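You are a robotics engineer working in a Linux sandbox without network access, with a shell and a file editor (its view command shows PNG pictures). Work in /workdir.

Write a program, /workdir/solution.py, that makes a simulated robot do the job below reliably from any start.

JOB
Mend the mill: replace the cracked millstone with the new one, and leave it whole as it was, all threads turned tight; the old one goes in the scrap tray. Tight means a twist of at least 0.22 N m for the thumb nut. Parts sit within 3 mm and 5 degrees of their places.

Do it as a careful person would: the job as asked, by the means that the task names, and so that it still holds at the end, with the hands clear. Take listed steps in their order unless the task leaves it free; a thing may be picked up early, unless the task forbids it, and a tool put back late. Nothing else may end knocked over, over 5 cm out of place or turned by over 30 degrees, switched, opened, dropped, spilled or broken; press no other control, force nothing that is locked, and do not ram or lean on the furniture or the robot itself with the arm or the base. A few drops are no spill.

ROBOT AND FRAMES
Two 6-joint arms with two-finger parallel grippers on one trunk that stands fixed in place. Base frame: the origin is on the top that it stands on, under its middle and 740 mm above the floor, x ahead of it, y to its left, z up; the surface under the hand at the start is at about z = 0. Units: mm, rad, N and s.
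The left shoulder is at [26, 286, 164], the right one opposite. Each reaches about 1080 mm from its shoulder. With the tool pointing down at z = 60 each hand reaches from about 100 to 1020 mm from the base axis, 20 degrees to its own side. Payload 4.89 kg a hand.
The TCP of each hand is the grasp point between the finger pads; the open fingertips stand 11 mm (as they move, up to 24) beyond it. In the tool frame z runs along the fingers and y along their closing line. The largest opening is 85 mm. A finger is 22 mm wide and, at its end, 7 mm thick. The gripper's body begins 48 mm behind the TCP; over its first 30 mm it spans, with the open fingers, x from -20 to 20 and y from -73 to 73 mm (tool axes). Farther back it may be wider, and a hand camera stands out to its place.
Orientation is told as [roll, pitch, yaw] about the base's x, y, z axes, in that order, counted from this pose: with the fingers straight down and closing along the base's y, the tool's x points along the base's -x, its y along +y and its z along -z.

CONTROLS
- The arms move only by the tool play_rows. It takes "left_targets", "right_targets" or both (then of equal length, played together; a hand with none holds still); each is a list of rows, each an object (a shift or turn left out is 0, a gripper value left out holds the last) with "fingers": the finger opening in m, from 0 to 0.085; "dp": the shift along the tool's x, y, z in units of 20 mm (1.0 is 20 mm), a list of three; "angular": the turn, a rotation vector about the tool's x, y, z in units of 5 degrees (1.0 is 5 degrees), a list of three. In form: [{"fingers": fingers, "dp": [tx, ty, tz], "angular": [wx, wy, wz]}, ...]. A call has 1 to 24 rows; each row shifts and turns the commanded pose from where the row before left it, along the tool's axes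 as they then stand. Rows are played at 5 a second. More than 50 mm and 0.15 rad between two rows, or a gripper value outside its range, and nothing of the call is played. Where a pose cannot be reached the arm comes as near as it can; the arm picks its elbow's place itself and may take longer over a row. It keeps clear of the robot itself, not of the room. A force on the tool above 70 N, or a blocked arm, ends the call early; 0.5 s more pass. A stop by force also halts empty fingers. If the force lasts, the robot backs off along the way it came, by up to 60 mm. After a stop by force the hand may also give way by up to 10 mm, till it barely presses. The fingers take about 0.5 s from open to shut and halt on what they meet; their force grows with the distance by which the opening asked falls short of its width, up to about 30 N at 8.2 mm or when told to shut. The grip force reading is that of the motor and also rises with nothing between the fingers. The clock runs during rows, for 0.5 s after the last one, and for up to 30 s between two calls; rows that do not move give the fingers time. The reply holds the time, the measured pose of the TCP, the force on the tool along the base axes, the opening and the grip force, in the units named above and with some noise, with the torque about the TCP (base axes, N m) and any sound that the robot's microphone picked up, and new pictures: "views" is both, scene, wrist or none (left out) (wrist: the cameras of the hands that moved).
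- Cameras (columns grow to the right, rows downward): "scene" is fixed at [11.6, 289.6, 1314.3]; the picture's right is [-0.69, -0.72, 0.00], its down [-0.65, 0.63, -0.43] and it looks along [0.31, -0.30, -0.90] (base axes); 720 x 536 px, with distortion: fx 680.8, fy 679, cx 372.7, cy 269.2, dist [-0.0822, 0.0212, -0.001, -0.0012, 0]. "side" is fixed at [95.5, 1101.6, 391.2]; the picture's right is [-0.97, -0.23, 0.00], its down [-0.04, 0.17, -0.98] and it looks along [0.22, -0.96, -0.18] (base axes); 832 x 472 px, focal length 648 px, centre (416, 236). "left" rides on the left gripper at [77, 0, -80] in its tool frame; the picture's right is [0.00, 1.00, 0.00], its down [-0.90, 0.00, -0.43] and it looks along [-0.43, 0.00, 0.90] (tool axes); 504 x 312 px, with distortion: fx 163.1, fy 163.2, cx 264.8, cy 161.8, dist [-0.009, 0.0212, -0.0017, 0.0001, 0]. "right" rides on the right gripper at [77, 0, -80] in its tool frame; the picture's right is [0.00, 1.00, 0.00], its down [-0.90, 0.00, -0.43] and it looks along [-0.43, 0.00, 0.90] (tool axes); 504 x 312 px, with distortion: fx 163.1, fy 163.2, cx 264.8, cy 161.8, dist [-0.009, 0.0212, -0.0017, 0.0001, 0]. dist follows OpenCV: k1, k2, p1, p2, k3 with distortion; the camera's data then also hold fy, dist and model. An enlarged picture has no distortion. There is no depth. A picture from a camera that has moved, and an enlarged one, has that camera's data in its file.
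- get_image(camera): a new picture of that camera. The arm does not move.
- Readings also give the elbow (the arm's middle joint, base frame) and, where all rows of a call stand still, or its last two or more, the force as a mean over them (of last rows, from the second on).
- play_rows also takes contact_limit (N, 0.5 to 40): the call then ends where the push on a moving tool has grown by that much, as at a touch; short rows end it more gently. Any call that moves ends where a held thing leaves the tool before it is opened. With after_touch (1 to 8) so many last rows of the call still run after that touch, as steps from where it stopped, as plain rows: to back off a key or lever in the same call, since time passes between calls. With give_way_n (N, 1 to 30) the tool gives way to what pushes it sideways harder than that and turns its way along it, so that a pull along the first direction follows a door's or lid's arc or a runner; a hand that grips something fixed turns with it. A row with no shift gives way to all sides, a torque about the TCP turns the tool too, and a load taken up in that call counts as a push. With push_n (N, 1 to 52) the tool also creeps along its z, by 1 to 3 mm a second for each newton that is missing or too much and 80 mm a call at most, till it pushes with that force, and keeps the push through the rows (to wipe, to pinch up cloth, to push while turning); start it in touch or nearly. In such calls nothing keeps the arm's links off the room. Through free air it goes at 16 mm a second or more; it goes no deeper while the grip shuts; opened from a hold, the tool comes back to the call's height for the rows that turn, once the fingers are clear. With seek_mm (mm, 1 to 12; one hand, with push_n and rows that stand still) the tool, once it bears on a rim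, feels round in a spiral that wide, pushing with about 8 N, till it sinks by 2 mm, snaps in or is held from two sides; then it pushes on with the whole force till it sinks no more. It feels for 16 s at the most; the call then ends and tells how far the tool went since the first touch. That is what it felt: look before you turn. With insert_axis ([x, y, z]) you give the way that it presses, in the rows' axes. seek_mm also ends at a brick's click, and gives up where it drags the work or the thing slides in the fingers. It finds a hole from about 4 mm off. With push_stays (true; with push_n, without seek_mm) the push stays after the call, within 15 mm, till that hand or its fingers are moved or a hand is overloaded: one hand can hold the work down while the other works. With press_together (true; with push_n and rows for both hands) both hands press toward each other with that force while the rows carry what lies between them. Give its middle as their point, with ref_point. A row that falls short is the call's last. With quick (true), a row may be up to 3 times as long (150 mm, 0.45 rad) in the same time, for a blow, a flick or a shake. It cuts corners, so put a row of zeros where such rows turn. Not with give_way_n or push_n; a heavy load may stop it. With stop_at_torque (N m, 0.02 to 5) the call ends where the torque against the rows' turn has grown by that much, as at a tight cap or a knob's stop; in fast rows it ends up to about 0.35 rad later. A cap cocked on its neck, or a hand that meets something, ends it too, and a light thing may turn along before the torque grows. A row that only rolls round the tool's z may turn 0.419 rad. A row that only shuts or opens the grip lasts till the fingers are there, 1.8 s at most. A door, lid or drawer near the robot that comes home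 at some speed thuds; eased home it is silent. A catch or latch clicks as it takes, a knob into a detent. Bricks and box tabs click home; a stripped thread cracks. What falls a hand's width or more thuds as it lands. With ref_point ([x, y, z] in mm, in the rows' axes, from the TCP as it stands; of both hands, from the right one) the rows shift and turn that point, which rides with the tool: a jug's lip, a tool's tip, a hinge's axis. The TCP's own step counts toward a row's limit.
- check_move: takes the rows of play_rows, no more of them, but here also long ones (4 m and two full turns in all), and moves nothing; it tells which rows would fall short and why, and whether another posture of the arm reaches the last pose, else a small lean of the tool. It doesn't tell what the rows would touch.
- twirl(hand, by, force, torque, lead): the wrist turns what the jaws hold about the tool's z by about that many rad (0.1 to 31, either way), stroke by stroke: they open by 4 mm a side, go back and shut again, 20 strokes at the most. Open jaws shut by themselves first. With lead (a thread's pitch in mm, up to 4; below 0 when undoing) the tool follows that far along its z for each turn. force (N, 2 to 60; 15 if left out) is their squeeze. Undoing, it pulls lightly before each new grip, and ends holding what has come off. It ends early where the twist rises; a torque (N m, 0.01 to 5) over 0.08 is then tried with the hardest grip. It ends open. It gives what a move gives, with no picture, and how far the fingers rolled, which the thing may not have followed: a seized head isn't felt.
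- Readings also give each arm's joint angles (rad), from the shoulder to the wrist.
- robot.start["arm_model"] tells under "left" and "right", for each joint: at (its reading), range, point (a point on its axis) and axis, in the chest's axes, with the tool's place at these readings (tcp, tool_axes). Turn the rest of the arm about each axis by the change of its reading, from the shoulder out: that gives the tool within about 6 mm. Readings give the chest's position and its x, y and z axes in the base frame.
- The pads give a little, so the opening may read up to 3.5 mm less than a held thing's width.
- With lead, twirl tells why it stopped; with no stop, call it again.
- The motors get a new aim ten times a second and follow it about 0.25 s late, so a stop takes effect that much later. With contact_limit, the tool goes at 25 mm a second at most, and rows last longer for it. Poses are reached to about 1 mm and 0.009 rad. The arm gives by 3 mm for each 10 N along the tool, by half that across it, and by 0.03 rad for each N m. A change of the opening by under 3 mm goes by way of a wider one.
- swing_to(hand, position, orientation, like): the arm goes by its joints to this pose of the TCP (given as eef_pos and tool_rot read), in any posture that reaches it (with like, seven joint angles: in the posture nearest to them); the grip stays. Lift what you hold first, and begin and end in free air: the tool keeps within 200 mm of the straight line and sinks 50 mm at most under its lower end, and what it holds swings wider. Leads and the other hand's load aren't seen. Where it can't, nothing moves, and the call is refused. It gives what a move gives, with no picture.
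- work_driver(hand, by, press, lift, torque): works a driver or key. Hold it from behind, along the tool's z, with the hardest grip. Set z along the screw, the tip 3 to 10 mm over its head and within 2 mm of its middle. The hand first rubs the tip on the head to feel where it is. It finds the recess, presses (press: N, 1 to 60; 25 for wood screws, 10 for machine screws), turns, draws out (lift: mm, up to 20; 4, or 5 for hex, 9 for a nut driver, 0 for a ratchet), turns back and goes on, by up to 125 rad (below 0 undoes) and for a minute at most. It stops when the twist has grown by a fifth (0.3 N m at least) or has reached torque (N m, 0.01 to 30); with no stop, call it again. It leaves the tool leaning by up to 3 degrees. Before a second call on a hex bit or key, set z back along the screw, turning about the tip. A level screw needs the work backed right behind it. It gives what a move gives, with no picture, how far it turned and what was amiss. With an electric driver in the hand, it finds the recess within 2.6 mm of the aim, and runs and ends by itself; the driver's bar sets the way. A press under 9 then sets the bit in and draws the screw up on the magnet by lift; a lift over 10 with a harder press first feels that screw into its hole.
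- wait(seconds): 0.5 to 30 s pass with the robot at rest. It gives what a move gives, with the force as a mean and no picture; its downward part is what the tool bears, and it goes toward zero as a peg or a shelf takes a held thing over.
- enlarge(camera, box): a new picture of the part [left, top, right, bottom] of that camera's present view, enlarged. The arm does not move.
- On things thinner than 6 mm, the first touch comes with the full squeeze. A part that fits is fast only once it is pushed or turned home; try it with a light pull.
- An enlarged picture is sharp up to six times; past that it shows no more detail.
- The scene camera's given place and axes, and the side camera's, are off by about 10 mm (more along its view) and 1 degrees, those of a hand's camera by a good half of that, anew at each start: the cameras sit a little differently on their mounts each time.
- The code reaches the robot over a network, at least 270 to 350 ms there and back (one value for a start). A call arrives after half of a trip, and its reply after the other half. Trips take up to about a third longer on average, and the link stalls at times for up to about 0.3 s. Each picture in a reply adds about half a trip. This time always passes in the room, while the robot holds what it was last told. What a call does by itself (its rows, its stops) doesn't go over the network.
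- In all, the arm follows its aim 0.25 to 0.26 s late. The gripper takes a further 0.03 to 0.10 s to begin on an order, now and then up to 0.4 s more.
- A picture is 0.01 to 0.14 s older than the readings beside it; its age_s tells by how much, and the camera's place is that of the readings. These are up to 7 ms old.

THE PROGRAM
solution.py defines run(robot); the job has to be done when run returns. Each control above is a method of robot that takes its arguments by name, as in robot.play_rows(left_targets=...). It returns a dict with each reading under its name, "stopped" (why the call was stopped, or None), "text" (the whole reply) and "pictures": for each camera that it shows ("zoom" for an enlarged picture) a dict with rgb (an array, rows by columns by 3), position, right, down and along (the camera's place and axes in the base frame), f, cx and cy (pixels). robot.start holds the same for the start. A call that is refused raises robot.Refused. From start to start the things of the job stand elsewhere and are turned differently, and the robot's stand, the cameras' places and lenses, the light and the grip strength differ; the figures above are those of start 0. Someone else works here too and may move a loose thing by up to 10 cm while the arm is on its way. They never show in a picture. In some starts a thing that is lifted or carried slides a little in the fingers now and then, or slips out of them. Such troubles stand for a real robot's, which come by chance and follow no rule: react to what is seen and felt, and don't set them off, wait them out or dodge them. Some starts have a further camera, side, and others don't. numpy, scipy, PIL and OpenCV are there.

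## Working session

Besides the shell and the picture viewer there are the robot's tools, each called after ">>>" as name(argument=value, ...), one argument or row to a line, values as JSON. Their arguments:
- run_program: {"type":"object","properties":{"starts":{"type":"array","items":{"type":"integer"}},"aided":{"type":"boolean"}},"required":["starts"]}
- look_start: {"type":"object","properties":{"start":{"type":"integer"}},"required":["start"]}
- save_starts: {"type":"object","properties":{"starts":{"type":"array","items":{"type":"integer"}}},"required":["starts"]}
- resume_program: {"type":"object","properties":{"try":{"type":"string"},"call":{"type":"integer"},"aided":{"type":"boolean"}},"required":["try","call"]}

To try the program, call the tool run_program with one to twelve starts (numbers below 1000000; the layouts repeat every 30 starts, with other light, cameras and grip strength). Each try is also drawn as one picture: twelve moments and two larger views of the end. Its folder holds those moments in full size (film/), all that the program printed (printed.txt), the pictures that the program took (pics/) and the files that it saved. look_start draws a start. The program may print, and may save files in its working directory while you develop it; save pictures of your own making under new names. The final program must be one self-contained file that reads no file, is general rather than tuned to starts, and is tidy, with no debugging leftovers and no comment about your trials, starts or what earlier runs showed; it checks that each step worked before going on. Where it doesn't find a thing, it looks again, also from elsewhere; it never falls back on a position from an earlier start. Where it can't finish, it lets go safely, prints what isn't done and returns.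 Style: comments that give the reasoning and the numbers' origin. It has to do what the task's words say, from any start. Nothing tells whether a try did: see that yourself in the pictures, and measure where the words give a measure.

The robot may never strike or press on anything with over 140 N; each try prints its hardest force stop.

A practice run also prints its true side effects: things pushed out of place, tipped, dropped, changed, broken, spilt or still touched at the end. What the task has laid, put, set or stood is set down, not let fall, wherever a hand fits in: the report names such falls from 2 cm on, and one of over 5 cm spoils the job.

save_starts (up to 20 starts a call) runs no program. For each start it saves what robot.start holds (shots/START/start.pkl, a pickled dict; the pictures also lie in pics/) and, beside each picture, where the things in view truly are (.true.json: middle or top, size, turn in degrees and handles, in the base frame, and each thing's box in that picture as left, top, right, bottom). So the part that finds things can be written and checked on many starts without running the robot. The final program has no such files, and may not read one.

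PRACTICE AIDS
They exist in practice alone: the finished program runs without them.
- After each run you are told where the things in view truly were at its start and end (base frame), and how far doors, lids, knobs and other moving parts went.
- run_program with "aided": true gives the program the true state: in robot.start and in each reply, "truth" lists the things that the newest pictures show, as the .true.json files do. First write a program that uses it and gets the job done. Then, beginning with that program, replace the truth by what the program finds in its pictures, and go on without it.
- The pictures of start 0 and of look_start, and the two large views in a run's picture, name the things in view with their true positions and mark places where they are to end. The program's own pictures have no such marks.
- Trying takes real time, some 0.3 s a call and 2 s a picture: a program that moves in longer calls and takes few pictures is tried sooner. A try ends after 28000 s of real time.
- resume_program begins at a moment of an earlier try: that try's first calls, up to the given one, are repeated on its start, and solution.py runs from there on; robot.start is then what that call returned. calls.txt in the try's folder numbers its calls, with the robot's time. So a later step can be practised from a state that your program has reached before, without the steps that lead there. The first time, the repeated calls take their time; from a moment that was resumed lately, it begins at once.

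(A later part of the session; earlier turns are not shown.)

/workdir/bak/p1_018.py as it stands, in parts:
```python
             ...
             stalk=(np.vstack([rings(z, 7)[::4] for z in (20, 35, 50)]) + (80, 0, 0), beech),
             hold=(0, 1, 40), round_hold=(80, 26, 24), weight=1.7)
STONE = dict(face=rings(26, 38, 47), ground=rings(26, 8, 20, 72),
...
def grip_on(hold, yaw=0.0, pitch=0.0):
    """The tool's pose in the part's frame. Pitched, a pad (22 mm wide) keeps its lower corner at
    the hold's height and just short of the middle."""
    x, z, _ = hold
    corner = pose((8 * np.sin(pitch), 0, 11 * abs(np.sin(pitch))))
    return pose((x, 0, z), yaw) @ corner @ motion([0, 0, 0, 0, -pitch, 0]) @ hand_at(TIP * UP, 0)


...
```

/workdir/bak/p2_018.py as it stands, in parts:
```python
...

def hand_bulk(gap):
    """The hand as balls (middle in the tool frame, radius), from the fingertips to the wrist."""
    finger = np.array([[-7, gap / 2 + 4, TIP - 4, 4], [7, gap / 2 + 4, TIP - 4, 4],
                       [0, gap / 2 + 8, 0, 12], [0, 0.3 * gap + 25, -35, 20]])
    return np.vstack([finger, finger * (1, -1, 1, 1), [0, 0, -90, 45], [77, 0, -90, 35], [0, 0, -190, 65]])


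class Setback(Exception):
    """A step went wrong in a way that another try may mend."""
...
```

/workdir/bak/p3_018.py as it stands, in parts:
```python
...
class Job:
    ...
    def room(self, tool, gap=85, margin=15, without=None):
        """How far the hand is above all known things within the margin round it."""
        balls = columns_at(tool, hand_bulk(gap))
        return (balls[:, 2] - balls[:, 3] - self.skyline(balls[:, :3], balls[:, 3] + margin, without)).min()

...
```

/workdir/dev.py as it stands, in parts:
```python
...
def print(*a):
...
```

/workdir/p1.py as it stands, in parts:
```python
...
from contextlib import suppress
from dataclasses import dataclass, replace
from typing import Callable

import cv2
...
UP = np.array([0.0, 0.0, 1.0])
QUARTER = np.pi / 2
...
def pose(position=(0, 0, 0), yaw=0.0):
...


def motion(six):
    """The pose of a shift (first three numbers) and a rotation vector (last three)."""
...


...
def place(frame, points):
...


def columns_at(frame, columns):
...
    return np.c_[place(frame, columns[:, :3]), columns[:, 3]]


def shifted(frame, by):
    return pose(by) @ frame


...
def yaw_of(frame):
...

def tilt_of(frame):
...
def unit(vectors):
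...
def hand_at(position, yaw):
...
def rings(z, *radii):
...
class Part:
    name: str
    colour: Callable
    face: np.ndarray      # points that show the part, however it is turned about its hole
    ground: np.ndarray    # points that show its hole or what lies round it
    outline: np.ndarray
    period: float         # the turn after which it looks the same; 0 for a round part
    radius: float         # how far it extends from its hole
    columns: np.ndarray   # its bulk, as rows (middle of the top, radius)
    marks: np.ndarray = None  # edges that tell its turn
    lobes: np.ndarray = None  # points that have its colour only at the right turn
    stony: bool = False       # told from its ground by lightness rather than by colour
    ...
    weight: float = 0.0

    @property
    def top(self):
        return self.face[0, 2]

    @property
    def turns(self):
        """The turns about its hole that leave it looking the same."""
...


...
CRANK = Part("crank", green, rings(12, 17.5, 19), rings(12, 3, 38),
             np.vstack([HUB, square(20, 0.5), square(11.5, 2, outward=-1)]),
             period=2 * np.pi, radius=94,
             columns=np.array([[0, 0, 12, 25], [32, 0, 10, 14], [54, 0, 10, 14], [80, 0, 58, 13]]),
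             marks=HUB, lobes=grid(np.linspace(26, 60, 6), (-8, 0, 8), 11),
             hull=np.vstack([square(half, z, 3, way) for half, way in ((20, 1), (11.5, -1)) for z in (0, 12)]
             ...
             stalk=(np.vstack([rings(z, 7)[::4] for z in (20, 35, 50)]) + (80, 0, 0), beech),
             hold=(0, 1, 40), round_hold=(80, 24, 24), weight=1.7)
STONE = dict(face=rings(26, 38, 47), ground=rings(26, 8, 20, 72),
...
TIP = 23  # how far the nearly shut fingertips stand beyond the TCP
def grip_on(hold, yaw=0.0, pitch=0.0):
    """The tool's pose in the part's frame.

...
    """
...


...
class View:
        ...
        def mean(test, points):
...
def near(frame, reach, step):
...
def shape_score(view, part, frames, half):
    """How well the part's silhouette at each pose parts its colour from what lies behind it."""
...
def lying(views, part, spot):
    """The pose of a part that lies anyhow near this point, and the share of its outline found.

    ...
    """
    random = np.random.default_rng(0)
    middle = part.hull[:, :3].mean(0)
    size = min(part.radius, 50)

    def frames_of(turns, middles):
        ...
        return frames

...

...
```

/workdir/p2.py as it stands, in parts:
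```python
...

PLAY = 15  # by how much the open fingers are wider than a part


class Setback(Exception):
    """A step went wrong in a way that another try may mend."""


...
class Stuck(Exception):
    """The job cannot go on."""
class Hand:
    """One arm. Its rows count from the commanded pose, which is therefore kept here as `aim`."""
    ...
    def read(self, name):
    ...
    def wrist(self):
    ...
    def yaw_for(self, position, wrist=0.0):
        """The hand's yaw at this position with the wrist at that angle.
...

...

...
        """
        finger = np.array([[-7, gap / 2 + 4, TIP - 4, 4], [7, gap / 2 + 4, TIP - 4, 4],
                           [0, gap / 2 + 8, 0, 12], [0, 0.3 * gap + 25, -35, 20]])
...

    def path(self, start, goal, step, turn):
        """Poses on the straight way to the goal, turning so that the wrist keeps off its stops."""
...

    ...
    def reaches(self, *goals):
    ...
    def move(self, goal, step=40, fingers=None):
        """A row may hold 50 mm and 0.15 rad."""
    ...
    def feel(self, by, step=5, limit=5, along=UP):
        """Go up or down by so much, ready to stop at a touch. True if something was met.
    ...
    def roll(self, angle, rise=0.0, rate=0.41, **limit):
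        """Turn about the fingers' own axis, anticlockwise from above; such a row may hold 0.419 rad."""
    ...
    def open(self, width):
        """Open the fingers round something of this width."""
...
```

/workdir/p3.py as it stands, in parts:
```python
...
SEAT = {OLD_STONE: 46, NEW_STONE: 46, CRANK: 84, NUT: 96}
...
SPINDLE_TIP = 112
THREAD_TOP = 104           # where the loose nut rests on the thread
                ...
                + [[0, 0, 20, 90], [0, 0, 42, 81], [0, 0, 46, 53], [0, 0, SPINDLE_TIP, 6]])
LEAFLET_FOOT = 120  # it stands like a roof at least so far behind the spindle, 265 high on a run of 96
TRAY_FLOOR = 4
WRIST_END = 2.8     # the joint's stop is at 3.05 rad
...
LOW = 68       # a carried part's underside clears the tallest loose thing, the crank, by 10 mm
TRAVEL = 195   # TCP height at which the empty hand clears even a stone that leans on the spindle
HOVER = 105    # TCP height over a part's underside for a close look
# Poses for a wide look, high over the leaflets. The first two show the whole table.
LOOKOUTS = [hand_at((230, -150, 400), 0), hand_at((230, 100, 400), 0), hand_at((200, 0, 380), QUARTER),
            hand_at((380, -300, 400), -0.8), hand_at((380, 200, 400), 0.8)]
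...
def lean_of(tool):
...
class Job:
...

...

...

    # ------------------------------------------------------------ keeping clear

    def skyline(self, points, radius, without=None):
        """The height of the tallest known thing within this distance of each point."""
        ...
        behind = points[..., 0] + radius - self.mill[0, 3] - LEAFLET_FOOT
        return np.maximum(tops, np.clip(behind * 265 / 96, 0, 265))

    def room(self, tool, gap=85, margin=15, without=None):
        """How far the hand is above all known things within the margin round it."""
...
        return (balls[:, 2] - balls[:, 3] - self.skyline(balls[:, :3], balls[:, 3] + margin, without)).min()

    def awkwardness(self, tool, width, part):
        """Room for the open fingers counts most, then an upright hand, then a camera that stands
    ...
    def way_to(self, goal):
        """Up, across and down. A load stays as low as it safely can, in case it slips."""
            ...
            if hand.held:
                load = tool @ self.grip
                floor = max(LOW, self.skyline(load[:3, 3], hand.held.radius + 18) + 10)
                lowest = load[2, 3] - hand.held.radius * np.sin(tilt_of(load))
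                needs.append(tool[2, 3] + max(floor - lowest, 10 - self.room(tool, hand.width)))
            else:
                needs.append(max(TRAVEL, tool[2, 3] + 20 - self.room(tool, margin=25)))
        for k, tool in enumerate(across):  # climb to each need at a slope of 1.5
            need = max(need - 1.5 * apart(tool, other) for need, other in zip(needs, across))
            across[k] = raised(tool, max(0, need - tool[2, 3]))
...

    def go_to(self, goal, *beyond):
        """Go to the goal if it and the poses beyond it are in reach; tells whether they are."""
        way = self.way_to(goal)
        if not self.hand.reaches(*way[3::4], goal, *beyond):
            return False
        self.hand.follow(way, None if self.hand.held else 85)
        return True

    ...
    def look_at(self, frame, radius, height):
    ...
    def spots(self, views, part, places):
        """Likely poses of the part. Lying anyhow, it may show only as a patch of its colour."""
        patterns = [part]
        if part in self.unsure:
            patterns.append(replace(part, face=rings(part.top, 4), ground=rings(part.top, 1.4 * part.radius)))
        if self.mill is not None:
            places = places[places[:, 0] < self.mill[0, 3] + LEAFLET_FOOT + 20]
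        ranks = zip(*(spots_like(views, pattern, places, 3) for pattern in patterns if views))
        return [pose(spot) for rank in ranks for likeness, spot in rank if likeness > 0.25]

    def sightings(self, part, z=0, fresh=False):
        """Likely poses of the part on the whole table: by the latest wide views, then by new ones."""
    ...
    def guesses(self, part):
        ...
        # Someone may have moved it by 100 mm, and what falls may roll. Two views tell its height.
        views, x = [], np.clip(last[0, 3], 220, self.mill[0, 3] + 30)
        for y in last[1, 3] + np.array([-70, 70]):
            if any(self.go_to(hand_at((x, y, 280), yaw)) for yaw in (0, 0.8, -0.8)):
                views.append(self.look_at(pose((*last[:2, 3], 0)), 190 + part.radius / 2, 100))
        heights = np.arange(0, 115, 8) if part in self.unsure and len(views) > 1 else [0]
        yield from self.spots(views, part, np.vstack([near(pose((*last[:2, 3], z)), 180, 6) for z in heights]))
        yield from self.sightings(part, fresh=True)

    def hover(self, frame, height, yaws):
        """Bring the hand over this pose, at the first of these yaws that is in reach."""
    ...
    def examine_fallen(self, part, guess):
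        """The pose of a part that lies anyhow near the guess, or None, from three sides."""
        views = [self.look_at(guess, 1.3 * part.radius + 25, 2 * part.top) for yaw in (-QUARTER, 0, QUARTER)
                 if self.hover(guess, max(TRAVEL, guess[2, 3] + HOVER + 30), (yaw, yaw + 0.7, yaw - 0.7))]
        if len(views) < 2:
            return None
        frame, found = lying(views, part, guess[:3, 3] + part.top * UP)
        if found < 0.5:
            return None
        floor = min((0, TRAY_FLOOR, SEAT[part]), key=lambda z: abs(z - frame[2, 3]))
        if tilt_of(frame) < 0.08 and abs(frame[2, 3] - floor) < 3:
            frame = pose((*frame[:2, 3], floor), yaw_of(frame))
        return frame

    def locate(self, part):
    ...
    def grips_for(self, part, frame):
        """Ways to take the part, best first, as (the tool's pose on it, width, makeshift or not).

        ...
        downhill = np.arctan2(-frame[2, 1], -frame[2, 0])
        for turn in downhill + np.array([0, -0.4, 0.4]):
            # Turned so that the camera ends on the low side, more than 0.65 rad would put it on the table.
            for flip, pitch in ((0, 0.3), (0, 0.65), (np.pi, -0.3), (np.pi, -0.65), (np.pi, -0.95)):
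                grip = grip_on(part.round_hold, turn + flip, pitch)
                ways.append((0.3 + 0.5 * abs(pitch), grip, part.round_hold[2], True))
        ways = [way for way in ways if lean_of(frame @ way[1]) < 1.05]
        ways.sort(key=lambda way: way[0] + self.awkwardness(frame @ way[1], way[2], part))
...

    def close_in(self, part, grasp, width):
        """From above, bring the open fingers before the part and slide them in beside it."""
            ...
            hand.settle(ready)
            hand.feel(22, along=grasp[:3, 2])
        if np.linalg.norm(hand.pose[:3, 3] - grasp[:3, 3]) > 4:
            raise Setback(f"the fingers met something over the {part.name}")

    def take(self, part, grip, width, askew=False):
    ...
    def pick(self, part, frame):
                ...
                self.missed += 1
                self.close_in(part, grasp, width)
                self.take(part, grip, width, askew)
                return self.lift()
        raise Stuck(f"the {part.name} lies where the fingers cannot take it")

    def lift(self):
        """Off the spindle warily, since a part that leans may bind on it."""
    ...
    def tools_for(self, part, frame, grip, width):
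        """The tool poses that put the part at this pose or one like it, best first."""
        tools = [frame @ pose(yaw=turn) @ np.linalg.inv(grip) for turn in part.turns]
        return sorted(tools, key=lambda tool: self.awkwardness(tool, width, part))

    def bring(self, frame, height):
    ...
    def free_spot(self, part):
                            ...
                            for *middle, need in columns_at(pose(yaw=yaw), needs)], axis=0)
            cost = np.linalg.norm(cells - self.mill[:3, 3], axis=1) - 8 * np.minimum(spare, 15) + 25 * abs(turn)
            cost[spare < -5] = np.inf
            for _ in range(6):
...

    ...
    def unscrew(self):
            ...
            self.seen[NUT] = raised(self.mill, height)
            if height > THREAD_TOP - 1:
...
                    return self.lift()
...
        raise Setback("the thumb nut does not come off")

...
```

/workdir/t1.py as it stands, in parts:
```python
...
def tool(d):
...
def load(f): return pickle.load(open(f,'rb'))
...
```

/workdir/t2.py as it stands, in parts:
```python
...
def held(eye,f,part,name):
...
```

```bash
cd /workdir && cat sm.py; cat t5.py; cat runs/020_start8/printed.txt | cut -c1-150
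```

```text
"""short summary of a dev log: drops, searches, picks, setbacks"""
import sys,re,glob
for d in sys.argv[1:]:
    print('==',d); lasttruth={}; show=False
    for l in open(d+'/log.txt'):
        s=l.strip()
        if s.startswith('~truth'):
            m=re.match(r'~truth v\d+ (.*?) (\[.*)',s); lasttruth[m[1]]=m[2]
        elif s.startswith('lying'):
            m=re.match(r'lying (\(.*?\)) (\w+) .*-> (.*)',s)
            t=[v for k,v in lasttruth.items() if m[2] in k]
            print('  lying',m[1],m[2],m[3],'| true',t[0] if t else '')
        elif s.startswith(('DROP','PRINT','Traceback','TEXT')) and 'slipped out' not in s: print(' ',s[:150])
        elif 'slipped out' in s and s.startswith('PRINT'): print('  slip:',s[16:60])
        elif s.startswith('close_in'):
            m=re.match(r'close_in (\w+) (<.*?\|(\S+) (\S+) \S+>) (\d+)',s)
            if m and abs(float(m[3]))+abs(float(m[4]))>12: print('  grasp',m[1],m[2],m[5])
from vw import *
import time
def test(d,ns,part,spot,ims):
    V=[lv(d,n) for n in ns]; t=time.time()
    T,f=lying(V,part,np.array(spot,float))
    c={'crank':(36,0,29),'thumb nut':(0,0,8)}.get(part.name,(0,0,25))
    tr=[(x['centre'],x['yaw'],x['tilt']) for x in V[0].x['truth'] if part.name in x['name']]
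    print(d[5:],ns,part.name,place(T,np.array(c)).round(1),'yaw %.0f tilt %.0f found %.2f'%(np.degrees(yaw_of(T)),np.degrees(tilt_of(T)),f),'shape %.2f'%np.mean([shape_score(v,part,T[None],1.5) for v in V]),tr,'%.1fs'%(time.time()-t))
    ims+=[draw(v,np.vstack([part.outline,part.hull]),T,str(n)) for v,n in zip(V,ns)]
if __name__=='__main__':
    ims=[]
    test('runs/016_start20',(49,50),NEW_STONE,(308,71,98),ims)
    test('runs/016_start20',(17,19),NEW_STONE,(308,71,98),ims)
    test('runs/016_start20',(36,37),NEW_STONE,(494,-19,138),[])
    test('runs/016_start1',(19,20),CRANK,(225,174,12),ims)
    test('runs/016_start1',(23,24),CRANK,(215,170,12),ims)
    mont.mont(ims,4,'v/a.png')
in  129.7 [-0.7, -2.5, -2.8] 0.0 -1.62 34.0 []
in  129.5 [0.5, 0.2, -3.1] -0.01 -0.443 34.0 []
in  129.0 [0.5, 0.2, -2.9] 0.0 0.738 34.0 []
out  129.3 [-2.4, 2.8, -3.3] -0.03 -0.449 34.0 []
out  129.5 [-0.3, 0.1, -2.2] 0.02 -1.621 34.0 []
out  129.6 [-0.4, 0.2, -0.2] 0.03 -2.798 34.0 []
pull  136.5 [0.0, 0.0, -1.4] -0.01 -2.8 34.0 []
```

```bash
cd /workdir && cp p1.py bak/p1_018.py && cp p2.py bak/p2_018.py && cp p3.py bak/p3_018.py && python3 - <<'EOF'
import re
def sub(path, old, new):
    s=open(path).read()
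    assert s.count(old)==1, (path, old[:60], s.count(old))
    open(path,'w').write(s.replace(old,new))

# --- grip geometry
sub('p1.py','''    """The tool's pose in the part's frame. Pitched, a pad (22 mm wide) keeps its lower corner at
    the hold's height and just short of the middle."""
    x, z, _ = hold
    corner = pose((8 * np.sin(pitch), 0, 11 * abs(np.sin(pitch))))
    return pose((x, 0, z), yaw) @ corner @ motion([0, 0, 0, 0, -pitch, 0]) @ hand_at(TIP * UP, 0)
''','''    """The tool's pose in the part's frame.

    Pitched, a pad (22 mm wide) keeps its lower corner at the hold's height and its far corner
    4 mm inside the piece, so that it stays off the table when the piece lies on its side.
    """
    x, z, width = hold
    sine = abs(np.sin(pitch))
    beyond = np.sign(pitch) * min(8 * sine, width / 2 - 4 - 11 * np.cos(pitch))
    tips = pose((x, 0, z), yaw) @ motion([beyond, 0, 11 * sine, 0, -pitch, 0])
    return tips @ hand_at(TIP * UP, 0)
''')
sub('p1.py','round_hold=(80, 26, 24)','round_hold=(80, 24, 24)')

# --- hand model with the wrist
sub('p2.py','''def hand_bulk(gap):
    """The hand as balls (middle in the tool frame, radius), from the fingertips to the wrist."""
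    finger = np.array([[-7, gap / 2 + 4, TIP - 4, 4], [7, gap / 2 + 4, TIP - 4, 4],
                       [0, gap / 2 + 8, 0, 12], [0, 0.3 * gap + 25, -35, 20]])
    return np.vstack([finger, finger * (1, -1, 1, 1), [0, 0, -90, 45], [77, 0, -90, 35], [0, 0, -190, 65]])


class Setback''','''class Setback''')
sub('p2.py','''    def path(self, start, goal, step, turn):''','''    def bulk(self, tool, gap):
        """The hand as balls (middle, radius), from the fingertips to the forearm's end.

        By the arm's model the last link ends 242 mm behind the TCP. From there the wrist goes
        100 mm on at right angles within the arm's plane, then 127 mm out to the right.
        """
        finger = np.array([[-7, gap / 2 + 4, TIP - 4, 4], [7, gap / 2 + 4, TIP - 4, 4],
                           [0, gap / 2 + 8, 0, 12], [0, 0.3 * gap + 25, -35, 20]])
        body = [[0, 0, -90, 45], [77, 0, -90, 35], [0, 0, -170, 50], [0, 0, -242, 60]]
        balls = columns_at(tool, np.vstack([finger, finger * (1, -1, 1, 1), body]))
        left = pose(yaw=self.yaw_for(balls[-1]))[:3, 1]
        bend = balls[-1, :3] + 100 * unit(np.cross(left, tool[:3, 2]))
        return np.vstack([balls, np.r_[bend, 60], np.r_[bend - 127 * left, 60]])

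    def path(self, start, goal, step, turn):''')
sub('p3.py','''def columns_at(frame, columns):
    return np.c_[place(frame, columns[:, :3]), columns[:, 3]]


''','')
sub('p1.py','''def shifted(frame, by):''','''def columns_at(frame, columns):
    """Like `place`, for rows that end in a radius."""
    return np.c_[place(frame, columns[:, :3]), columns[:, 3]]


def shifted(frame, by):''')
sub('p3.py','balls = columns_at(tool, hand_bulk(gap))','balls = self.hand.bulk(tool, gap)')

# --- unscrew
sub('p3.py','''            if height > THREAD_TOP - 1:
                before = hand.aim
                if not hand.feel(16, step=1.5, limit=4):
                    return
                hand.move(before)
''','''            if height > THREAD_TOP - 1:
                if hand.read("torque")[2] < -0.15:  # caught in the thread's mouth; turning in frees it
                    hand.roll(-3.5)
                    hand.roll(3.5)
                aim, before = hand.aim, hand.pose
                hand.feel(8, step=1.5, limit=6)
                if hand.pose[2, 3] - before[2, 3] > 3.5:
                    return self.lift()
                hand.move(aim)
''')
EOF
python3 - <<'EOF'
import pickle, numpy as np
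exec(open('/workdir/p1.py').read()+open('/workdir/p2.py').read()+open('/workdir/p3.py').read())
class R: start=pickle.load(open('/workdir/shots/0/start.pkl','rb'))
h=Hand(R,'right'); np.set_printoptions(precision=1,suppress=True)
print(h.bulk(h.pose,85)[-4:]-(0,0,164,0))
EOF
```

```text
[[ 592.3 -376.6  335.    50. ]
 [ 592.3 -376.4  407.    60. ]
 [ 493.8 -359.3  407.    60. ]
 [ 472.  -484.4  407.    60. ]]
```

```bash
cd /workdir && python3 sm.py runs/018_start4 runs/018_start5 runs/018_start6 runs/018_start8 | cut -c1-170
```

```text
== runs/018_start4
  DROP crank <203.5 39.8 125.3|y-90 t2> d=117
  slip: take off the crank: the crank slipped out of
  lying (v12 v13 v14) crank (<153.8 86.0 22.9|y-161 t90> 0.61) | true [129.0, 48.0, 18.0] -162.0 91 [-10.0, 45.0]
  PRINT Stopped: the crank lies where the fingers cannot take it. Not done: take off the crank, put the cracked millstone in the scrap tray, fit the new
== runs/018_start5
  DROP nut <202.3 -60.0 80.4|y47 t0> d=118
  slip: take off the thumb nut: the thumb nut slippe
  lying (v11 v12 v13) nut (<202.8 -61.4 0.2|y-16 t4> 0.89) | true [202.0, -62.0, 8.0] -140.0 0 [0.0, 16.0]
  DROP crank <211.2 -100.8 128.0|y-90 t4> d=117
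  slip: take off the crank: the crank slipped out of
  lying (v17 v18 v19) crank (<117.7 -79.6 21.8|y-134 t88> 0.59) | true [112.0, -125.0, 18.0] -136.0 91 [-10.0, 45.0]
  grasp crank <99.6 -166.8 26.9|27.0 -30.8 120.2> 24
  PRINT Could not take off the crank: the fingers met something over the crank.
  lying (v22 v23 v24) crank (<116.7 -79.3 22.8|y-135 t91> 0.59) | true [112.0, -125.0, 18.0] -136.0 91 [-10.0, 45.0]
  grasp crank <98.5 -166.2 22.4|27.9 -33.7 119.4> 24
  PRINT Could not take off the crank: the fingers met something over the crank.
  lying (v27 v28 v29) crank (<117.1 -79.4 21.2|y-134 t90> 0.64) | true [112.0, -125.0, 18.0] -136.0 91 [-10.0, 45.0]
  grasp crank <99.4 -166.7 24.4|27.4 -32.1 120.2> 24
  PRINT Could not take off the crank: the fingers met something over the crank.
  lying (v32 v33 v34) crank (<117.0 -79.5 22.8|y-135 t91> 0.67) | true [112.0, -125.0, 18.0] -136.0 91 [-10.0, 45.0]
  grasp crank <98.4 -166.5 23.9|27.9 -33.7 119.2> 24
  PRINT Could not take off the crank: the fingers met something over the crank.
  lying (v37 v38 v39) crank (<117.0 -79.8 22.6|y-135 t91> 0.68) | true [112.0, -125.0, 18.0] -136.0 91 [-10.0, 45.0]
  grasp crank <98.7 -166.8 22.6|27.8 -33.5 119.4> 24
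  PRINT Could not take off the crank: the fingers met something over the crank.
  lying (v42 v43 v44) crank (<117.2 -79.3 21.8|y-135 t91> 0.66) | true [112.0, -125.0, 18.0] -136.0 91 [-10.0, 45.0]
  grasp crank <99.2 -166.4 21.8|27.9 -33.6 119.6> 24
  PRINT Could not take off the crank: the fingers met something over the crank.
  lying (v47 v48 v49) crank (<117.1 -79.4 21.7|y-135 t91> 0.67) | true [112.0, -125.0, 18.0] -136.0 91 [-10.0, 45.0]
  grasp crank <99.2 -166.4 20.9|27.9 -33.6 119.6> 24
  PRINT Could not take off the crank: the fingers met something over the crank.
  PRINT Stopped: eight tries failed. Not done: take off the crank, put the cracked millstone in the scrap tray, fit the new millstone, fit the crank, sc
== runs/018_start6
  DROP crank <153.9 40.0 125.3|y-90 t2> d=117
  slip: take off the crank: the crank slipped out of
  lying (v12 v13 v14) crank (<71.4 93.1 22.8|y-102 t91> 0.52) | true [91.0, 51.0, 18.0] -105.0 91 [-10.0, 45.0]
  grasp crank <104.2 2.5 13.8|35.8 48.3 15.9> 24
  PRINT Could not take off the crank: the fingers met something over the crank.
  lying (v17 v18 v19) crank (<72.4 93.3 21.1|y-103 t91> 0.62) | true [91.0, 51.0, 18.0] -105.0 91 [-10.0, 45.0]
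  grasp crank <100.2 0.3 21.9|-27.7 -33.0 -177.6> 24
  PRINT Could not take off the crank: the fingers met something over the crank.
  lying (v22 v23 v24) crank (<71.9 93.4 22.5|y-104 t91> 0.61) | true [91.0, 51.0, 18.0] -105.0 91 [-10.0, 45.0]
  grasp crank <103.0 4.3 21.2|0.0 53.9 -13.5> 24
  PRINT Could not take off the crank: the fingers met something over the crank.
  lying (v27 v28 v29) crank (<72.1 93.5 21.7|y-103 t91> 0.64) | true [91.0, 51.0, 18.0] -105.0 91 [-10.0, 45.0]
  grasp crank <105.1 8.5 17.7|-35.7 48.2 -40.4> 24
  PRINT Could not take off the crank: the fingers met something over the crank.
  lying (v32 v33 v34) crank (<71.9 93.2 24.1|y-103 t91> 0.64) | true [91.0, 51.0, 18.0] -105.0 91 [-10.0, 45.0]
  grasp crank <101.1 5.2 23.5|0.0 -36.6 166.9> 24
  DROP new <173.4 97.1 68.1|y162 t0> d=113
  slip: fit the new millstone: the new millstone sli
  lying (v47 v48 v49) new (<152.0 104.5 11.5|y77 t13> 0.89) | true [147.0, 104.0, 36.0] -105.0 13 [-4.0, 75.0]
  grasp new <138.1 102.1 73.4|5.0 -11.8 -13.8> 22
  DROP new <204.1 76.3 128.4|y83 t7> d=76
  slip: fit the new millstone: the new millstone sli
  lying (v52 v53 v54) new (<173.0 77.9 25.1|y76 t28> 0.83) | true [162.0, 82.0, 46.0] -106.0 28 [-3.0, 95.0]
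  grasp new <145.2 88.4 81.2|-3.8 -27.7 -12.6> 22
  PRINT Could not fit the new millstone: the fingers shut to 0 mm, which is not the new millstone.
  lying (v57 v58 v59) new (<80.7 116.3 -0.4|y76 t0> 0.91) | true [81.0, 116.0, 25.0] -108.0 0 [0.0, 50.0]
  DROP new <253.3 46.8 122.0|y7 t0> d=19
  slip: fit the new millstone: the new millstone sli
  lying (v62 v63 v64) new (<241.6 54.6 72.2|y-85 t54> 0.78) | true [224.0, 64.0, 87.0] -150.0 54 [13.0, 161.0]
  lying (v67 v68 v69) new (<97.9 50.9 0.2|y-1 t0> 0.87) | true [98.0, 51.0, 25.0] -92.0 0 [0.0, 50.0]
  lying (v74 v75 v76) crank (<125.2 -61.1 -0.3|y-90 t3> 0.78) | true [125.0, -97.0, 29.0] -90.0 0 [0.0, 58.0]
  PRINT The thumb nut is tight at 0.44 N m.
  PRINT The mill is mended.
== runs/018_start8
  PRINT Could not take off the thumb nut: the thumb nut does not come off.
  lying (v11 v12 v13) nut (<320.5 -10.3 103.3|y-159 t2> 0.79) | true [321.0, -10.0, 112.0] -9.0 0 [104.0, 120.0]
  PRINT Could not take off the thumb nut: the thumb nut does not come off.
  lying (v16 v17 v18) nut (<320.4 -10.3 103.5|y-126 t2> 0.78) | true [321.0, -10.0, 112.0] -9.0 0 [104.0, 120.0]
  DROP crank <303.4 -20.0 133.7|y-91 t7> d=20
  slip: take off the crank: the crank slipped out of
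  lying (v22 v23 v24) crank (<336.1 -273.1 40.9|y119 t101> 0.42) | true [366.0, -240.0, 32.0] 4.0 93 [-12.0, 75.0]
  lying (v25 v26 v27) crank (<473.2 -125.3 132.2|17.5 -72.3 118.6> 0.42) | true [366.0, -240.0, 32.0] 4.0 93 [-12.0, 75.0]
  lying (v28 v29 v30) crank (<500.7 -137.5 44.3|-19.6 60.9 -28.6> 0.46) | true [366.0, -240.0, 32.0] 4.0 93 [-12.0, 75.0]
  lying (v31 v32 v33) crank (<489.4 136.5 59.2|y-29 t76> 0.52) | true [366.0, -240.0, 32.0] 4.0 93 [-12.0, 75.0]
  TEXT the right forearm leant on something, up to 28 N
  PRINT Could not take off the crank: the arm was stopped (stopped in row 16 (right hand): the arm was blocked (forearm on something outside); the comma
  TEXT the right forearm leant on something, up to 46 N
  PRINT Could not take off the crank: the arm was stopped (stopped in row 2 (right hand): the arm was blocked (forearm on something outside); the comman
  TEXT the right forearm leant on something, up to 17 N
  PRINT Could not take off the crank: the arm was stopped (stopped in row 2 (right hand): the arm was blocked; the commanded pose is now the measured on
  TEXT the right forearm leant on something, up to 38 N
  PRINT Could not take off the crank: the arm was stopped (stopped in row 2 (right hand): the arm was blocked (forearm on something outside); the comman
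  TEXT the right forearm leant on something, up to 38 N
  TEXT hardest press of base, trunk or arm so far: 37 N
  PRINT Could not take off the crank: the arm was stopped (stopped in row 2 (right hand): the arm was blocked (forearm on something outside); the comman
  TEXT the right forearm leant on something, up to 31 N
  TEXT hardest press of base, trunk or arm so far: 37 N
  PRINT Could not take off the crank: the arm was stopped (stopped in row 2 (right hand): the arm was blocked (forearm on something outside); the comman
  TEXT the right forearm leant on something, up to 38 N
  TEXT hardest press of base, trunk or arm so far: 37 N
  PRINT Could not take off the crank: the arm was stopped (stopped in row 2 (right hand): the arm was blocked; the commanded pose is now the measured on
  TEXT the right forearm leant on something, up to 30 N
  TEXT hardest press of base, trunk or arm so far: 37 N
  PRINT Stopped: eight tries failed. Not done: take off the crank, put the cracked millstone in the scrap tray, fit the new millstone, fit the crank, sc
  TEXT the right forearm leant on something, up to 14 N
  TEXT hardest press of base, trunk or arm so far: 37 N
```

```bash
cd /workdir && grep -n -B8 -A4 "forearm leant" runs/018_start8/log.txt | head -40 | cut -c1-200; grep -n -A22 "^ *lying (v12" runs/018_start4/log.txt | cut -c1-150
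```

```text
132-     ~truth v20 thumb nut [166.0, -11.0, 8.0] 110.0 0 [0.0, 16.0]
133-     ~truth v20 cracked millstone [321.0, -10.0, 71.0] -90.0 0 [46.0, 96.0]
134-     ~truth v20 scrap tray [269.0, -265.0, 13.0] -104.0 0 [0.0, 25.0]
135-     lying (v22 v23 v24) crank [ 321.1 -222.7   92. ]  -> (<336.1 -273.1 40.9|y119 t101> 0.42) 
136-     lying (v25 v26 v27) crank [ 447.1 -132.7  100. ]  -> (<473.2 -125.3 132.2|17.5 -72.3 118.6> 0.42) 
137-     lying (v28 v29 v30) crank [ 441.1 -138.7   92. ]  -> (<500.7 -137.5 44.3|-19.6 60.9 -28.6> 0.46) 
138-     lying (v31 v32 v33) crank [447.1  95.3  76. ]  -> (<489.4 136.5 59.2|y-29 t76> 0.52) 
139-   pick crank <489.4 136.5 59.2|y-29 t76>  [t712 <445.7 96.9 249.8|-0.0 0.2 90.7> F[0. 0. 0.] g85.1]
140:     TEXT the right forearm leant on something, up to 28 N
141-     !! pick Setback('the arm was stopped (stopped in row 16 (right hand): the arm was blocked (forearm on something outside); the commanded pose is now the measured one)') t720 <556.3 122.7 306.8
142-   !! take_off_crank Setback('the arm was stopped (stopped in row 16 (right hand): the arm was blocked (forearm on something outside); the commanded pose is now the measured one)') t720 <556.3 122
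143- PRINT Could not take off the crank: the arm was stopped (stopped in row 16 (right hand): the arm was blocked (forearm on something outside); the commanded pose is now the measured one).
144- recover the arm was stopped (stopped in row 16 (right hand): the arm was blocked (forearm on something outside); the commanded pose is now the measured one)  [t720 <556.3 122.7 306.8|-0.2 -21.7 1
145:   TEXT the right forearm leant on something, up to 46 N
146-   !! recover Setback('the arm was stopped (stopped in row 2 (right hand): the arm was blocked (forearm on something outside); the commanded pose is now the measured one)') t722 <556.3 123.2 308.1
147- PRINT Could not take off the crank: the arm was stopped (stopped in row 2 (right hand): the arm was blocked (forearm on something outside); the commanded pose is now the measured one).
148- recover the arm was stopped (stopped in row 2 (right hand): the arm was blocked (forearm on something outside); the commanded pose is now the measured one)  [t722 <556.3 123.2 308.1|-0.1 -21.7 17
149:   TEXT the right forearm leant on something, up to 17 N
150-   !! recover Setback('the arm was stopped (stopped in row 2 (right hand): the arm was blocked; the commanded pose is now the measured one)') t723 <556.6 123.6 309.3|-0.2 -21.7 174.1> F[0. 0. 0.] 
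151- PRINT Could not take off the crank: the arm was stopped (stopped in row 2 (right hand): the arm was blocked; the commanded pose is now the measured one).
152- recover the arm was stopped (stopped in row 2 (right hand): the arm was blocked; the commanded pose is now the measured one)  [t723 <556.6 123.6 309.3|-0.2 -21.7 174.1> F[0. 0. 0.] g85.1]
153:   TEXT the right forearm leant on something, up to 38 N
154-   !! recover Setback('the arm was stopped (stopped in row 2 (right hand): the arm was blocked (forearm on something outside); the commanded pose is now the measured one)') t724 <556.5 124.3 310.6
155- PRINT Could not take off the crank: the arm was stopped (stopped in row 2 (right hand): the arm was blocked (forearm on something outside); the commanded pose is now the measured one).
156- recover the arm was stopped (stopped in row 2 (right hand): the arm was blocked (forearm on something outside); the commanded pose is now the measured one)  [t724 <556.5 124.3 310.6|-0.2 -21.7 17
157:   TEXT the right forearm leant on something, up to 38 N
158-   TEXT hardest press of base, trunk or arm so far: 37 N
159-   !! recover Setback('the arm was stopped (stopped in row 2 (right hand): the arm was blocked (forearm on something outside); the commanded pose is now the measured one)') t725 <556.1 125.2 312.4
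160- PRINT Could not take off the crank: the arm was stopped (stopped in row 2 (right hand): the arm was blocked (forearm on something outside); the commanded pose is now the measured one).
161- recover the arm was stopped (stopped in row 2 (right hand): the arm was blocked (forearm on something outside); the commanded pose is now the measured one)  [t725 <556.1 125.2 312.4|-0.1 -21.7 17
162:   TEXT the right forearm leant on something, up to 31 N
163-   TEXT hardest press of base, trunk or arm so far: 37 N
164-   !! recover Setback('the arm was stopped (stopped in row 2 (right hand): the arm was blocked (forearm on something outside); the commanded pose is now the measured one)') t726 <556.0 126.4 315.3
165- PRINT Could not take off the crank: the arm was stopped (stopped in row 2 (right hand): the arm was blocked (forearm on something outside); the commanded pose is now the measured one).
166- recover the arm was stopped (stopped in row 2 (right hand): the arm was blocked (forearm on something outside); the commanded pose is now the measured one)  [t726 <556.0 126.4 315.3|-0.2 -21.7 17
167:   TEXT the right forearm leant on something, up to 38 N
168-   TEXT hardest press of base, trunk or arm so far: 37 N
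169-   !! recover Setback('the arm was stopped (stopped in row 2 (right hand): the arm was blocked; the commanded pose is now the measured one)') t727 <555.8 127.1 316.9|-0.2 -21.7 174.2> F[ 0. -0.  1
170- PRINT Could not take off the crank: the arm was stopped (stopped in row 2 (right hand): the arm was blocked; the commanded pose is now the measured one).
171- recover the arm was stopped (stopped in row 2 (right hand): the arm was blocked; the commanded pose is now the measured one)  [t727 <555.8 127.1 316.9|-0.2 -21.7 174.2> F[ 0. -0.  1.] g85.1]
56:     lying (v12 v13 v14) crank [143.4  88.4  36. ]  -> (<153.8 86.0 22.9|y-161 t90> 0.61) 
57-   pick crank <153.8 86.0 22.9|y-161 t90>  [t201 <144.8 88.2 194.2|0.1 -0.2 90.4> F[-0. -0.  1.] g85.2]
58-     unreachable <94.2 14.9 23.5|0.0 -35.9 108.6>
59-     unreachable <95.0 12.5 20.4|-0.0 53.1 -71.4>
60-     unreachable <98.7 16.5 22.5|27.6 -32.7 93.0>
61-     unreachable <89.7 13.4 22.5|-27.6 -32.7 124.2>
62-     unreachable <91.7 11.3 19.6|35.2 47.5 -44.1>
63-     unreachable <98.4 13.6 19.6|-35.2 47.5 -98.7>
64-     unreachable <95.0 12.5 20.4|0.0 -53.1 108.6>
65-     unreachable <98.4 13.6 19.6|35.2 -47.5 81.3>
66-     unreachable <91.7 11.3 19.6|-35.2 -47.5 135.9>
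67-     !! pick Stuck('the crank lies where the fingers cannot take it') t201 <144.8 88.2 194.2|0.1 -0.2 90.4> F[-0. -0.  1.] g85.2
68-   !! take_off_crank Stuck('the crank lies where the fingers cannot take it') t201 <144.8 88.2 194.2|0.1 -0.2 90.4> F[-0. -0.  1.] g85.2
69- PRINT Stopped: the crank lies where the fingers cannot take it. Not done: take off the crank, put the cracked millstone in the scrap tray, fit the
70- END t211 <143.4 88.9 300.5|0.1 -0.2 90.2> F[-0.  0. -0.] g85.2 <320.5 39.9 0.0|y-90 t0>
```

View /workdir/runs/018_start4/film.png

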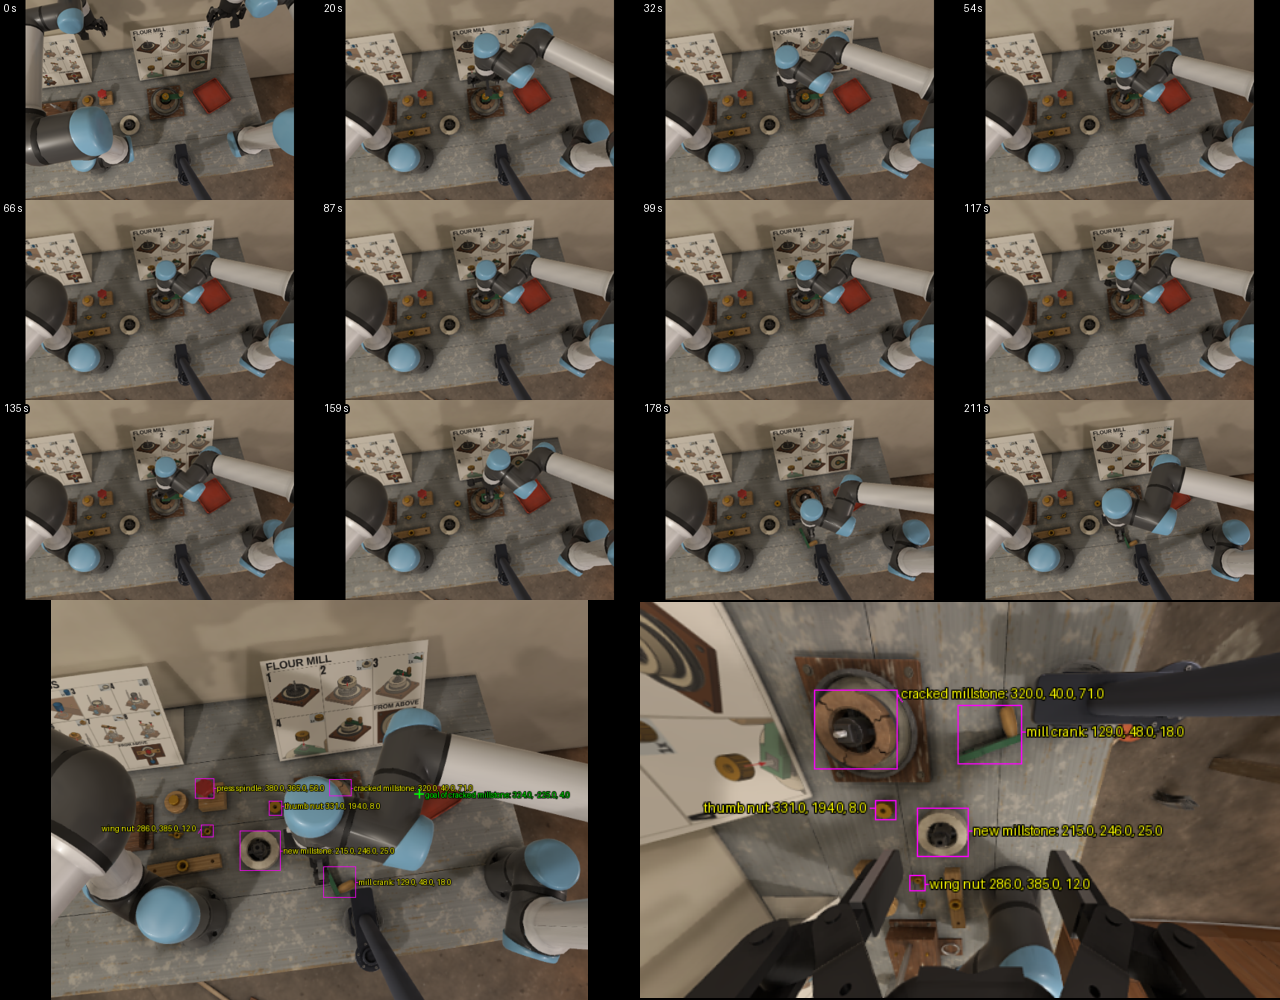

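```bash
cd /workdir && cat > ed.py <<'EOF'
def sub(path, old, new):
    s=open(path).read()
    assert s.count(old)==1, (path, old[:70], s.count(old))
    open(path,'w').write(s.replace(old,new))
EOF
python3 - <<'EOF'
from ed import sub
# --- skyline / room / arm guard
sub('p3.py','''LEAFLET_FOOT = 120  # it stands like a roof at least so far behind the spindle, 265 high on a run of 96
''','''LEAFLET_FOOT = 120         # it stands like a roof at least so far behind the spindle, before a wall
LEAFLET_SLOPE = 265 / 96
''')
sub('p3.py','''        return np.maximum(tops, np.clip(behind * 265 / 96, 0, 265))

    def room(self, tool, gap=85, margin=15, without=None):
        """How far the hand is above all known things within the margin round it."""
        balls = self.hand.bulk(tool, gap)
        return''','''        return np.maximum(tops, behind * LEAFLET_SLOPE)

    def room(self, tool, gap=85, margin=15, without=None, which=slice(None)):
        """How far the hand is above all known things within the margin round it."""
        balls = self.hand.bulk(tool, gap)[which]
        return''')
sub('p2.py','''PLAY = 15  # by how much the open fingers are wider than a part
''','''PLAY = 15                # by how much the open fingers are wider than a part
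WRIST = slice(-4, None)  # the balls of the hand's bulk that lie behind its force sensor
''')
sub('p3.py','''                load = tool @ self.grip
                floor = max(LOW, self.skyline(load[:3, 3], hand.held.radius + 18) + 10)
                lowest = load[2, 3] - hand.held.radius * np.sin(tilt_of(load))
                needs.append(tool[2, 3] + max(floor - lowest, 10 - self.room(tool, hand.width)))
''','''                load = place(tool @ self.grip, np.vstack([hand.held.hull[:, :3], np.zeros(3)]))
                lack = np.maximum(LOW, self.skyline(load, 18) + 10) - load[:, 2]
                needs.append(tool[2, 3] + max(lack.max(), 10 - self.room(tool, hand.width)))
''')
sub('p3.py','''  # climb to each need at a slope of 1.5
            need = max(need - 1.5 * apart''','''  # climb to each need at a slope of 2
            need = max(need - 2 * apart''')
sub('p3.py','''        way = self.way_to(goal)
        if not self.hand.reaches(*way[3::4], goal, *beyond):
            return False
''','''        if any(self.room(tool, margin=0, which=WRIST) < 0 for tool in (goal, *beyond)):
            return False
        way = self.way_to(goal)
        if not self.hand.reaches(*way[3::4], goal, *beyond):
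            return False
''')
# --- search
sub('p3.py','''        patterns = [part]
        if part in self.unsure:
            patterns.append(replace(part, face=rings(part.top, 4), ground=rings(part.top, 1.4 * part.radius)))
        if self.mill is not None:
            places = places[places[:, 0] < self.mill[0, 3] + LEAFLET_FOOT + 20]
        ranks''','''        patterns = [part]
        if self.mill is not None:
            places = places[self.before_leaflet(places)]
        if part in self.unsure:
            patterns.append(replace(part, face=rings(part.top, 4), ground=rings(part.top, 1.4 * part.radius)))
            on_mill = places[self.skyline(places, 0, part) > 40]
            places = np.vstack([places + z * UP for z in (0, 12, 24)]
                               + [on_mill + z * UP for z in range(32, SPINDLE_TIP + 1, 8)])
        ranks''')
sub('p3.py','''    # ------------------------------------------------------------ keeping clear
''','''    def before_leaflet(self, points):
        """The leaflet has pictures of all the parts, so what seems to lie on it does not count."""
        return points[..., 0] < self.mill[0, 3] + LEAFLET_FOOT + 20

    # ------------------------------------------------------------ keeping clear
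''')
sub('p3.py','''        views, x = [], np.clip(last[0, 3], 220, self.mill[0, 3] + 30)
        for y in last[1, 3] + np.array([-70, 70]):
            if any(self.go_to(hand_at((x, y, 280), yaw)) for yaw in (0, 0.8, -0.8)):
                views.append(self.look_at(pose((*last[:2, 3], 0)), 190 + part.radius / 2, 100))
        heights = np.arange(0, 115, 8) if part in self.unsure and len(views) > 1 else [0]
        yield from self.spots(views, part, np.vstack([near(pose((*last[:2, 3], z)), 180, 6) for z in heights]))
''','''        views, x, around = [], np.clip(last[0, 3], 220, self.mill[0, 3] + 30), pose((*last[:2, 3], 0))
        for y in last[1, 3] + np.array([-70, 70]):
            if any(self.go_to(hand_at((x, y, 280), yaw)) for yaw in (0, 0.8, -0.8)):
                views.append(self.look_at(around, 230 + part.radius / 2, 100))
        yield from self.spots(views, part, near(around, 220, 6))
''')
sub('p3.py','''        views = [self.look_at(guess, 1.3 * part.radius + 25, 2 * part.top) for yaw in (-QUARTER, 0, QUARTER)
                 if self.hover(guess, max(TRAVEL, guess[2, 3] + HOVER + 30), (yaw, yaw + 0.7, yaw - 0.7))]
        if len(views) < 2:
            return None
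        frame, found = lying(views, part, guess[:3, 3] + part.top * UP)
        if found < 0.5:
            return None
        floor = min((0, TRAY_FLOOR, SEAT[part]), key=lambda z: abs(z - frame[2, 3]))
        if tilt_of(frame) < 0.08 and abs(frame[2, 3] - floor) < 3:
            frame = pose((*frame[:2, 3], floor), yaw_of(frame))
        return frame
''','''        for _ in range(2):
            views = [self.look_at(guess, 1.3 * part.radius + 25, 2 * part.top) for yaw in (-QUARTER, 0, QUARTER)
                     if self.hover(guess, max(TRAVEL, guess[2, 3] + HOVER + 30), (yaw, yaw + 0.7, yaw - 0.7))]
            if len(views) < 2:
                return None
            frame, found = lying(views, part, guess[:3, 3] + part.top * UP)
            middle = place(frame, part.middle)
            # The silhouette's score is 0.75 or more at the part's true pose and below 0.6 at others.
            shape = np.mean([shape_score(view, part, frame[None], 1.5) for view in views])
            if shape < 0.3 or not self.before_leaflet(middle):
                return None
            if shape > 0.65 and found > 0.45:
                floor = min((0, TRAY_FLOOR, SEAT[part]), key=lambda z: abs(z - frame[2, 3]))
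                flat = tilt_of(frame) < 0.08 and abs(frame[2, 3] - floor) < 3
                return pose((*frame[:2, 3], floor), yaw_of(frame)) if flat else frame
            guess = pose(middle - part.top * UP)  # perhaps the views missed a piece of it
        return None
''')
sub('p1.py','''    @property
    def turns(self):''','''    @property
    def middle(self):
        return self.hull[:, :3].mean(0)

    @property
    def turns(self):''')
sub('p1.py','''    middle = part.hull[:, :3].mean(0)
    size = min(part.radius, 50)
''','''    middle, size = part.middle, min(part.radius, 50)
''')
# --- makeshift grips
sub('p3.py','''        for turn in downhill + np.array([0, -0.4, 0.4]):
            # Turned so that the camera ends on the low side, more than 0.65 rad would put it on the table.
            for flip, pitch in ((0, 0.3), (0, 0.65), (np.pi, -0.3), (np.pi, -0.65), (np.pi, -0.95)):
                grip = grip_on(part.round_hold, turn + flip, pitch)
                ways.append((0.3 + 0.5 * abs(pitch), grip, part.round_hold[2], True))
''','''        for turn, pitch, side in product((0, -0.4, 0.4), (0.3, 0.65, 0.95, 1.25, 1.55), (1, -1)):
            grip = grip_on(part.round_hold, downhill + turn + QUARTER * (1 - side), side * pitch)
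            # Let go at more than 0.65 rad, it may fall on its side again, though in an open place.
            cost = 0.3 + 0.6 * pitch + 0.5 * abs(turn) + (pitch - MOST_LEAN[side] > 0.65)
            ways.append((cost, grip, part.round_hold[2], True))
''')
sub('p1.py','''from dataclasses import dataclass, replace
''','''from dataclasses import dataclass, replace
from itertools import product
''')
sub('p3.py','''HOVER = 105    # TCP height over a part's underside for a close look
''','''HOVER = 105    # TCP height over a part's underside for a close look
MOST_LEAN = {1: 0.65, -1: 0.95}  # of the hand at the table, with its camera on the low or the high side
''')
sub('p3.py','''        tools = [frame @ pose(yaw=turn) @ np.linalg.inv(grip) for turn in part.turns]
        return sorted(tools, key=lambda tool: self.awkwardness(tool, width, part))
''','''        # Where the hand would lean too far, the part is left to tip the rest of the way by itself.
        side = 1 if grip[0, 2] < 0 else -1
        excess = max(0, lean_of(np.linalg.inv(grip)) - MOST_LEAN[side])
        on_part = np.linalg.inv(grip) @ motion([0, 0, 0, 0, side * excess, 0])
        tools = [frame @ pose(yaw=turn) @ on_part for turn in part.turns]
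        return sorted(tools, key=lambda tool: self.awkwardness(tool, width, part))
''')
sub('p3.py','''    def close_in(self, part, grasp, width):''','''    def close_in(self, part, grasp, width, within=4):''')
sub('p3.py','''            hand.feel(22, along=grasp[:3, 2])
        if np.linalg.norm(hand.pose[:3, 3] - grasp[:3, 3]) > 4:
''','''            if hand.feel(22, along=grasp[:3, 2]):
                hand.move(hand.aim @ pose(-2 * UP))  # the fingertips advance as they shut
        if np.linalg.norm(hand.pose[:3, 3] - grasp[:3, 3]) > within:
''')
sub('p3.py','''                self.close_in(part, grasp, width)
                self.take(part, grip, width, askew)
                return self.lift()
        raise Stuck(f"the''','''                self.close_in(part, grasp, width, 9 if askew else 5)
                self.take(part, grip, width, askew)
                return self.lift()
        self.unsure.add(part)
        raise Setback(f"the''')
sub('p3.py','''            cost = np.linalg.norm(cells - self.mill[:3, 3], axis=1) - 8 * np.minimum(spare, 15) + 25 * abs(turn)
''','''            # A short way, some room to spare, little turning, and not at the foot of the robot's mast.
            cost = np.linalg.norm(cells - self.mill[:3, 3], axis=1) - 8 * np.minimum(spare, 15)
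            cost += 25 * abs(turn) + np.maximum(0, 170 - cells[:, 0])
''')
EOF
python3 - <<'EOF'
import pickle, numpy as np
exec(open('/workdir/p1.py').read()+open('/workdir/p2.py').read()+open('/workdir/p3.py').read())
class R: start=pickle.load(open('/workdir/shots/0/start.pkl','rb'))
j=Job(R); j.mill=pose((370,0,0),-QUARTER); np.set_printoptions(precision=2,suppress=True)
fr=pose((200,-100,20),0.3)@motion([0,0,0,QUARTER,0,0])
for g,w,a in j.grips_for(CRANK,fr)[:12]:
    t=j.tools_for(CRANK,pose((200,0,0),-QUARTER),np.linalg.inv(g),w)[0]
    tool=fr@g
    corners=place(tool,np.array([[11,0,TIP],[-11,0,TIP]]))
    print('pick lean %.2f'%lean_of(tool),'corner z',corners[:,2],'pitch %.2f'%lean_of(g),'set lean %.2f'%lean_of(t),'resid %.2f'%tilt_of(t@np.linalg.inv(g)),'cam z %.0f'%place(t,np.array([77,0,-90.]))[2], 'room %.0f'%j.room(t,39,0))
EOF
```

```text
pick lean 0.62 corner z [24.8 12. ] pitch 0.95 set lean 0.65 resid 0.30 cam z 71 room -6
pick lean 0.32 corner z [18.94 12.  ] pitch 1.25 set lean 0.65 resid 0.60 cam z 67 room -10
pick lean 0.62 corner z [12.  24.8] pitch 0.95 set lean 0.95 resid 0.00 cam z 161 room 12
pick lean 0.32 corner z [12.   18.94] pitch 1.25 set lean 0.95 resid 0.30 cam z 157 room 7
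pick lean 0.92 corner z [29.51 12.  ] pitch 0.65 set lean 0.65 resid 0.00 cam z 74 room -3
pick lean 0.02 corner z [12.   12.46] pitch 1.55 set lean 0.95 resid 0.60 cam z 150 room 1
pick lean 0.51 corner z [19.02 12.63] pitch 1.25 set lean 0.65 resid 0.60 cam z 67 room -14
pick lean 0.51 corner z [12.63 19.02] pitch 1.25 set lean 0.95 resid 0.30 cam z 157 room -21
pick lean 0.72 corner z [24.42 12.63] pitch 0.95 set lean 0.65 resid 0.30 cam z 71 room -10
pick lean 0.72 corner z [12.63 24.42] pitch 0.95 set lean 0.95 resid 0.00 cam z 161 room -17
pick lean 0.40 corner z [12.63 13.05] pitch 1.55 set lean 0.95 resid 0.60 cam z 150 room -28
pick lean 0.98 corner z [28.76 12.63] pitch 0.65 set lean 0.65 resid 0.00 cam z 74 room -7
```

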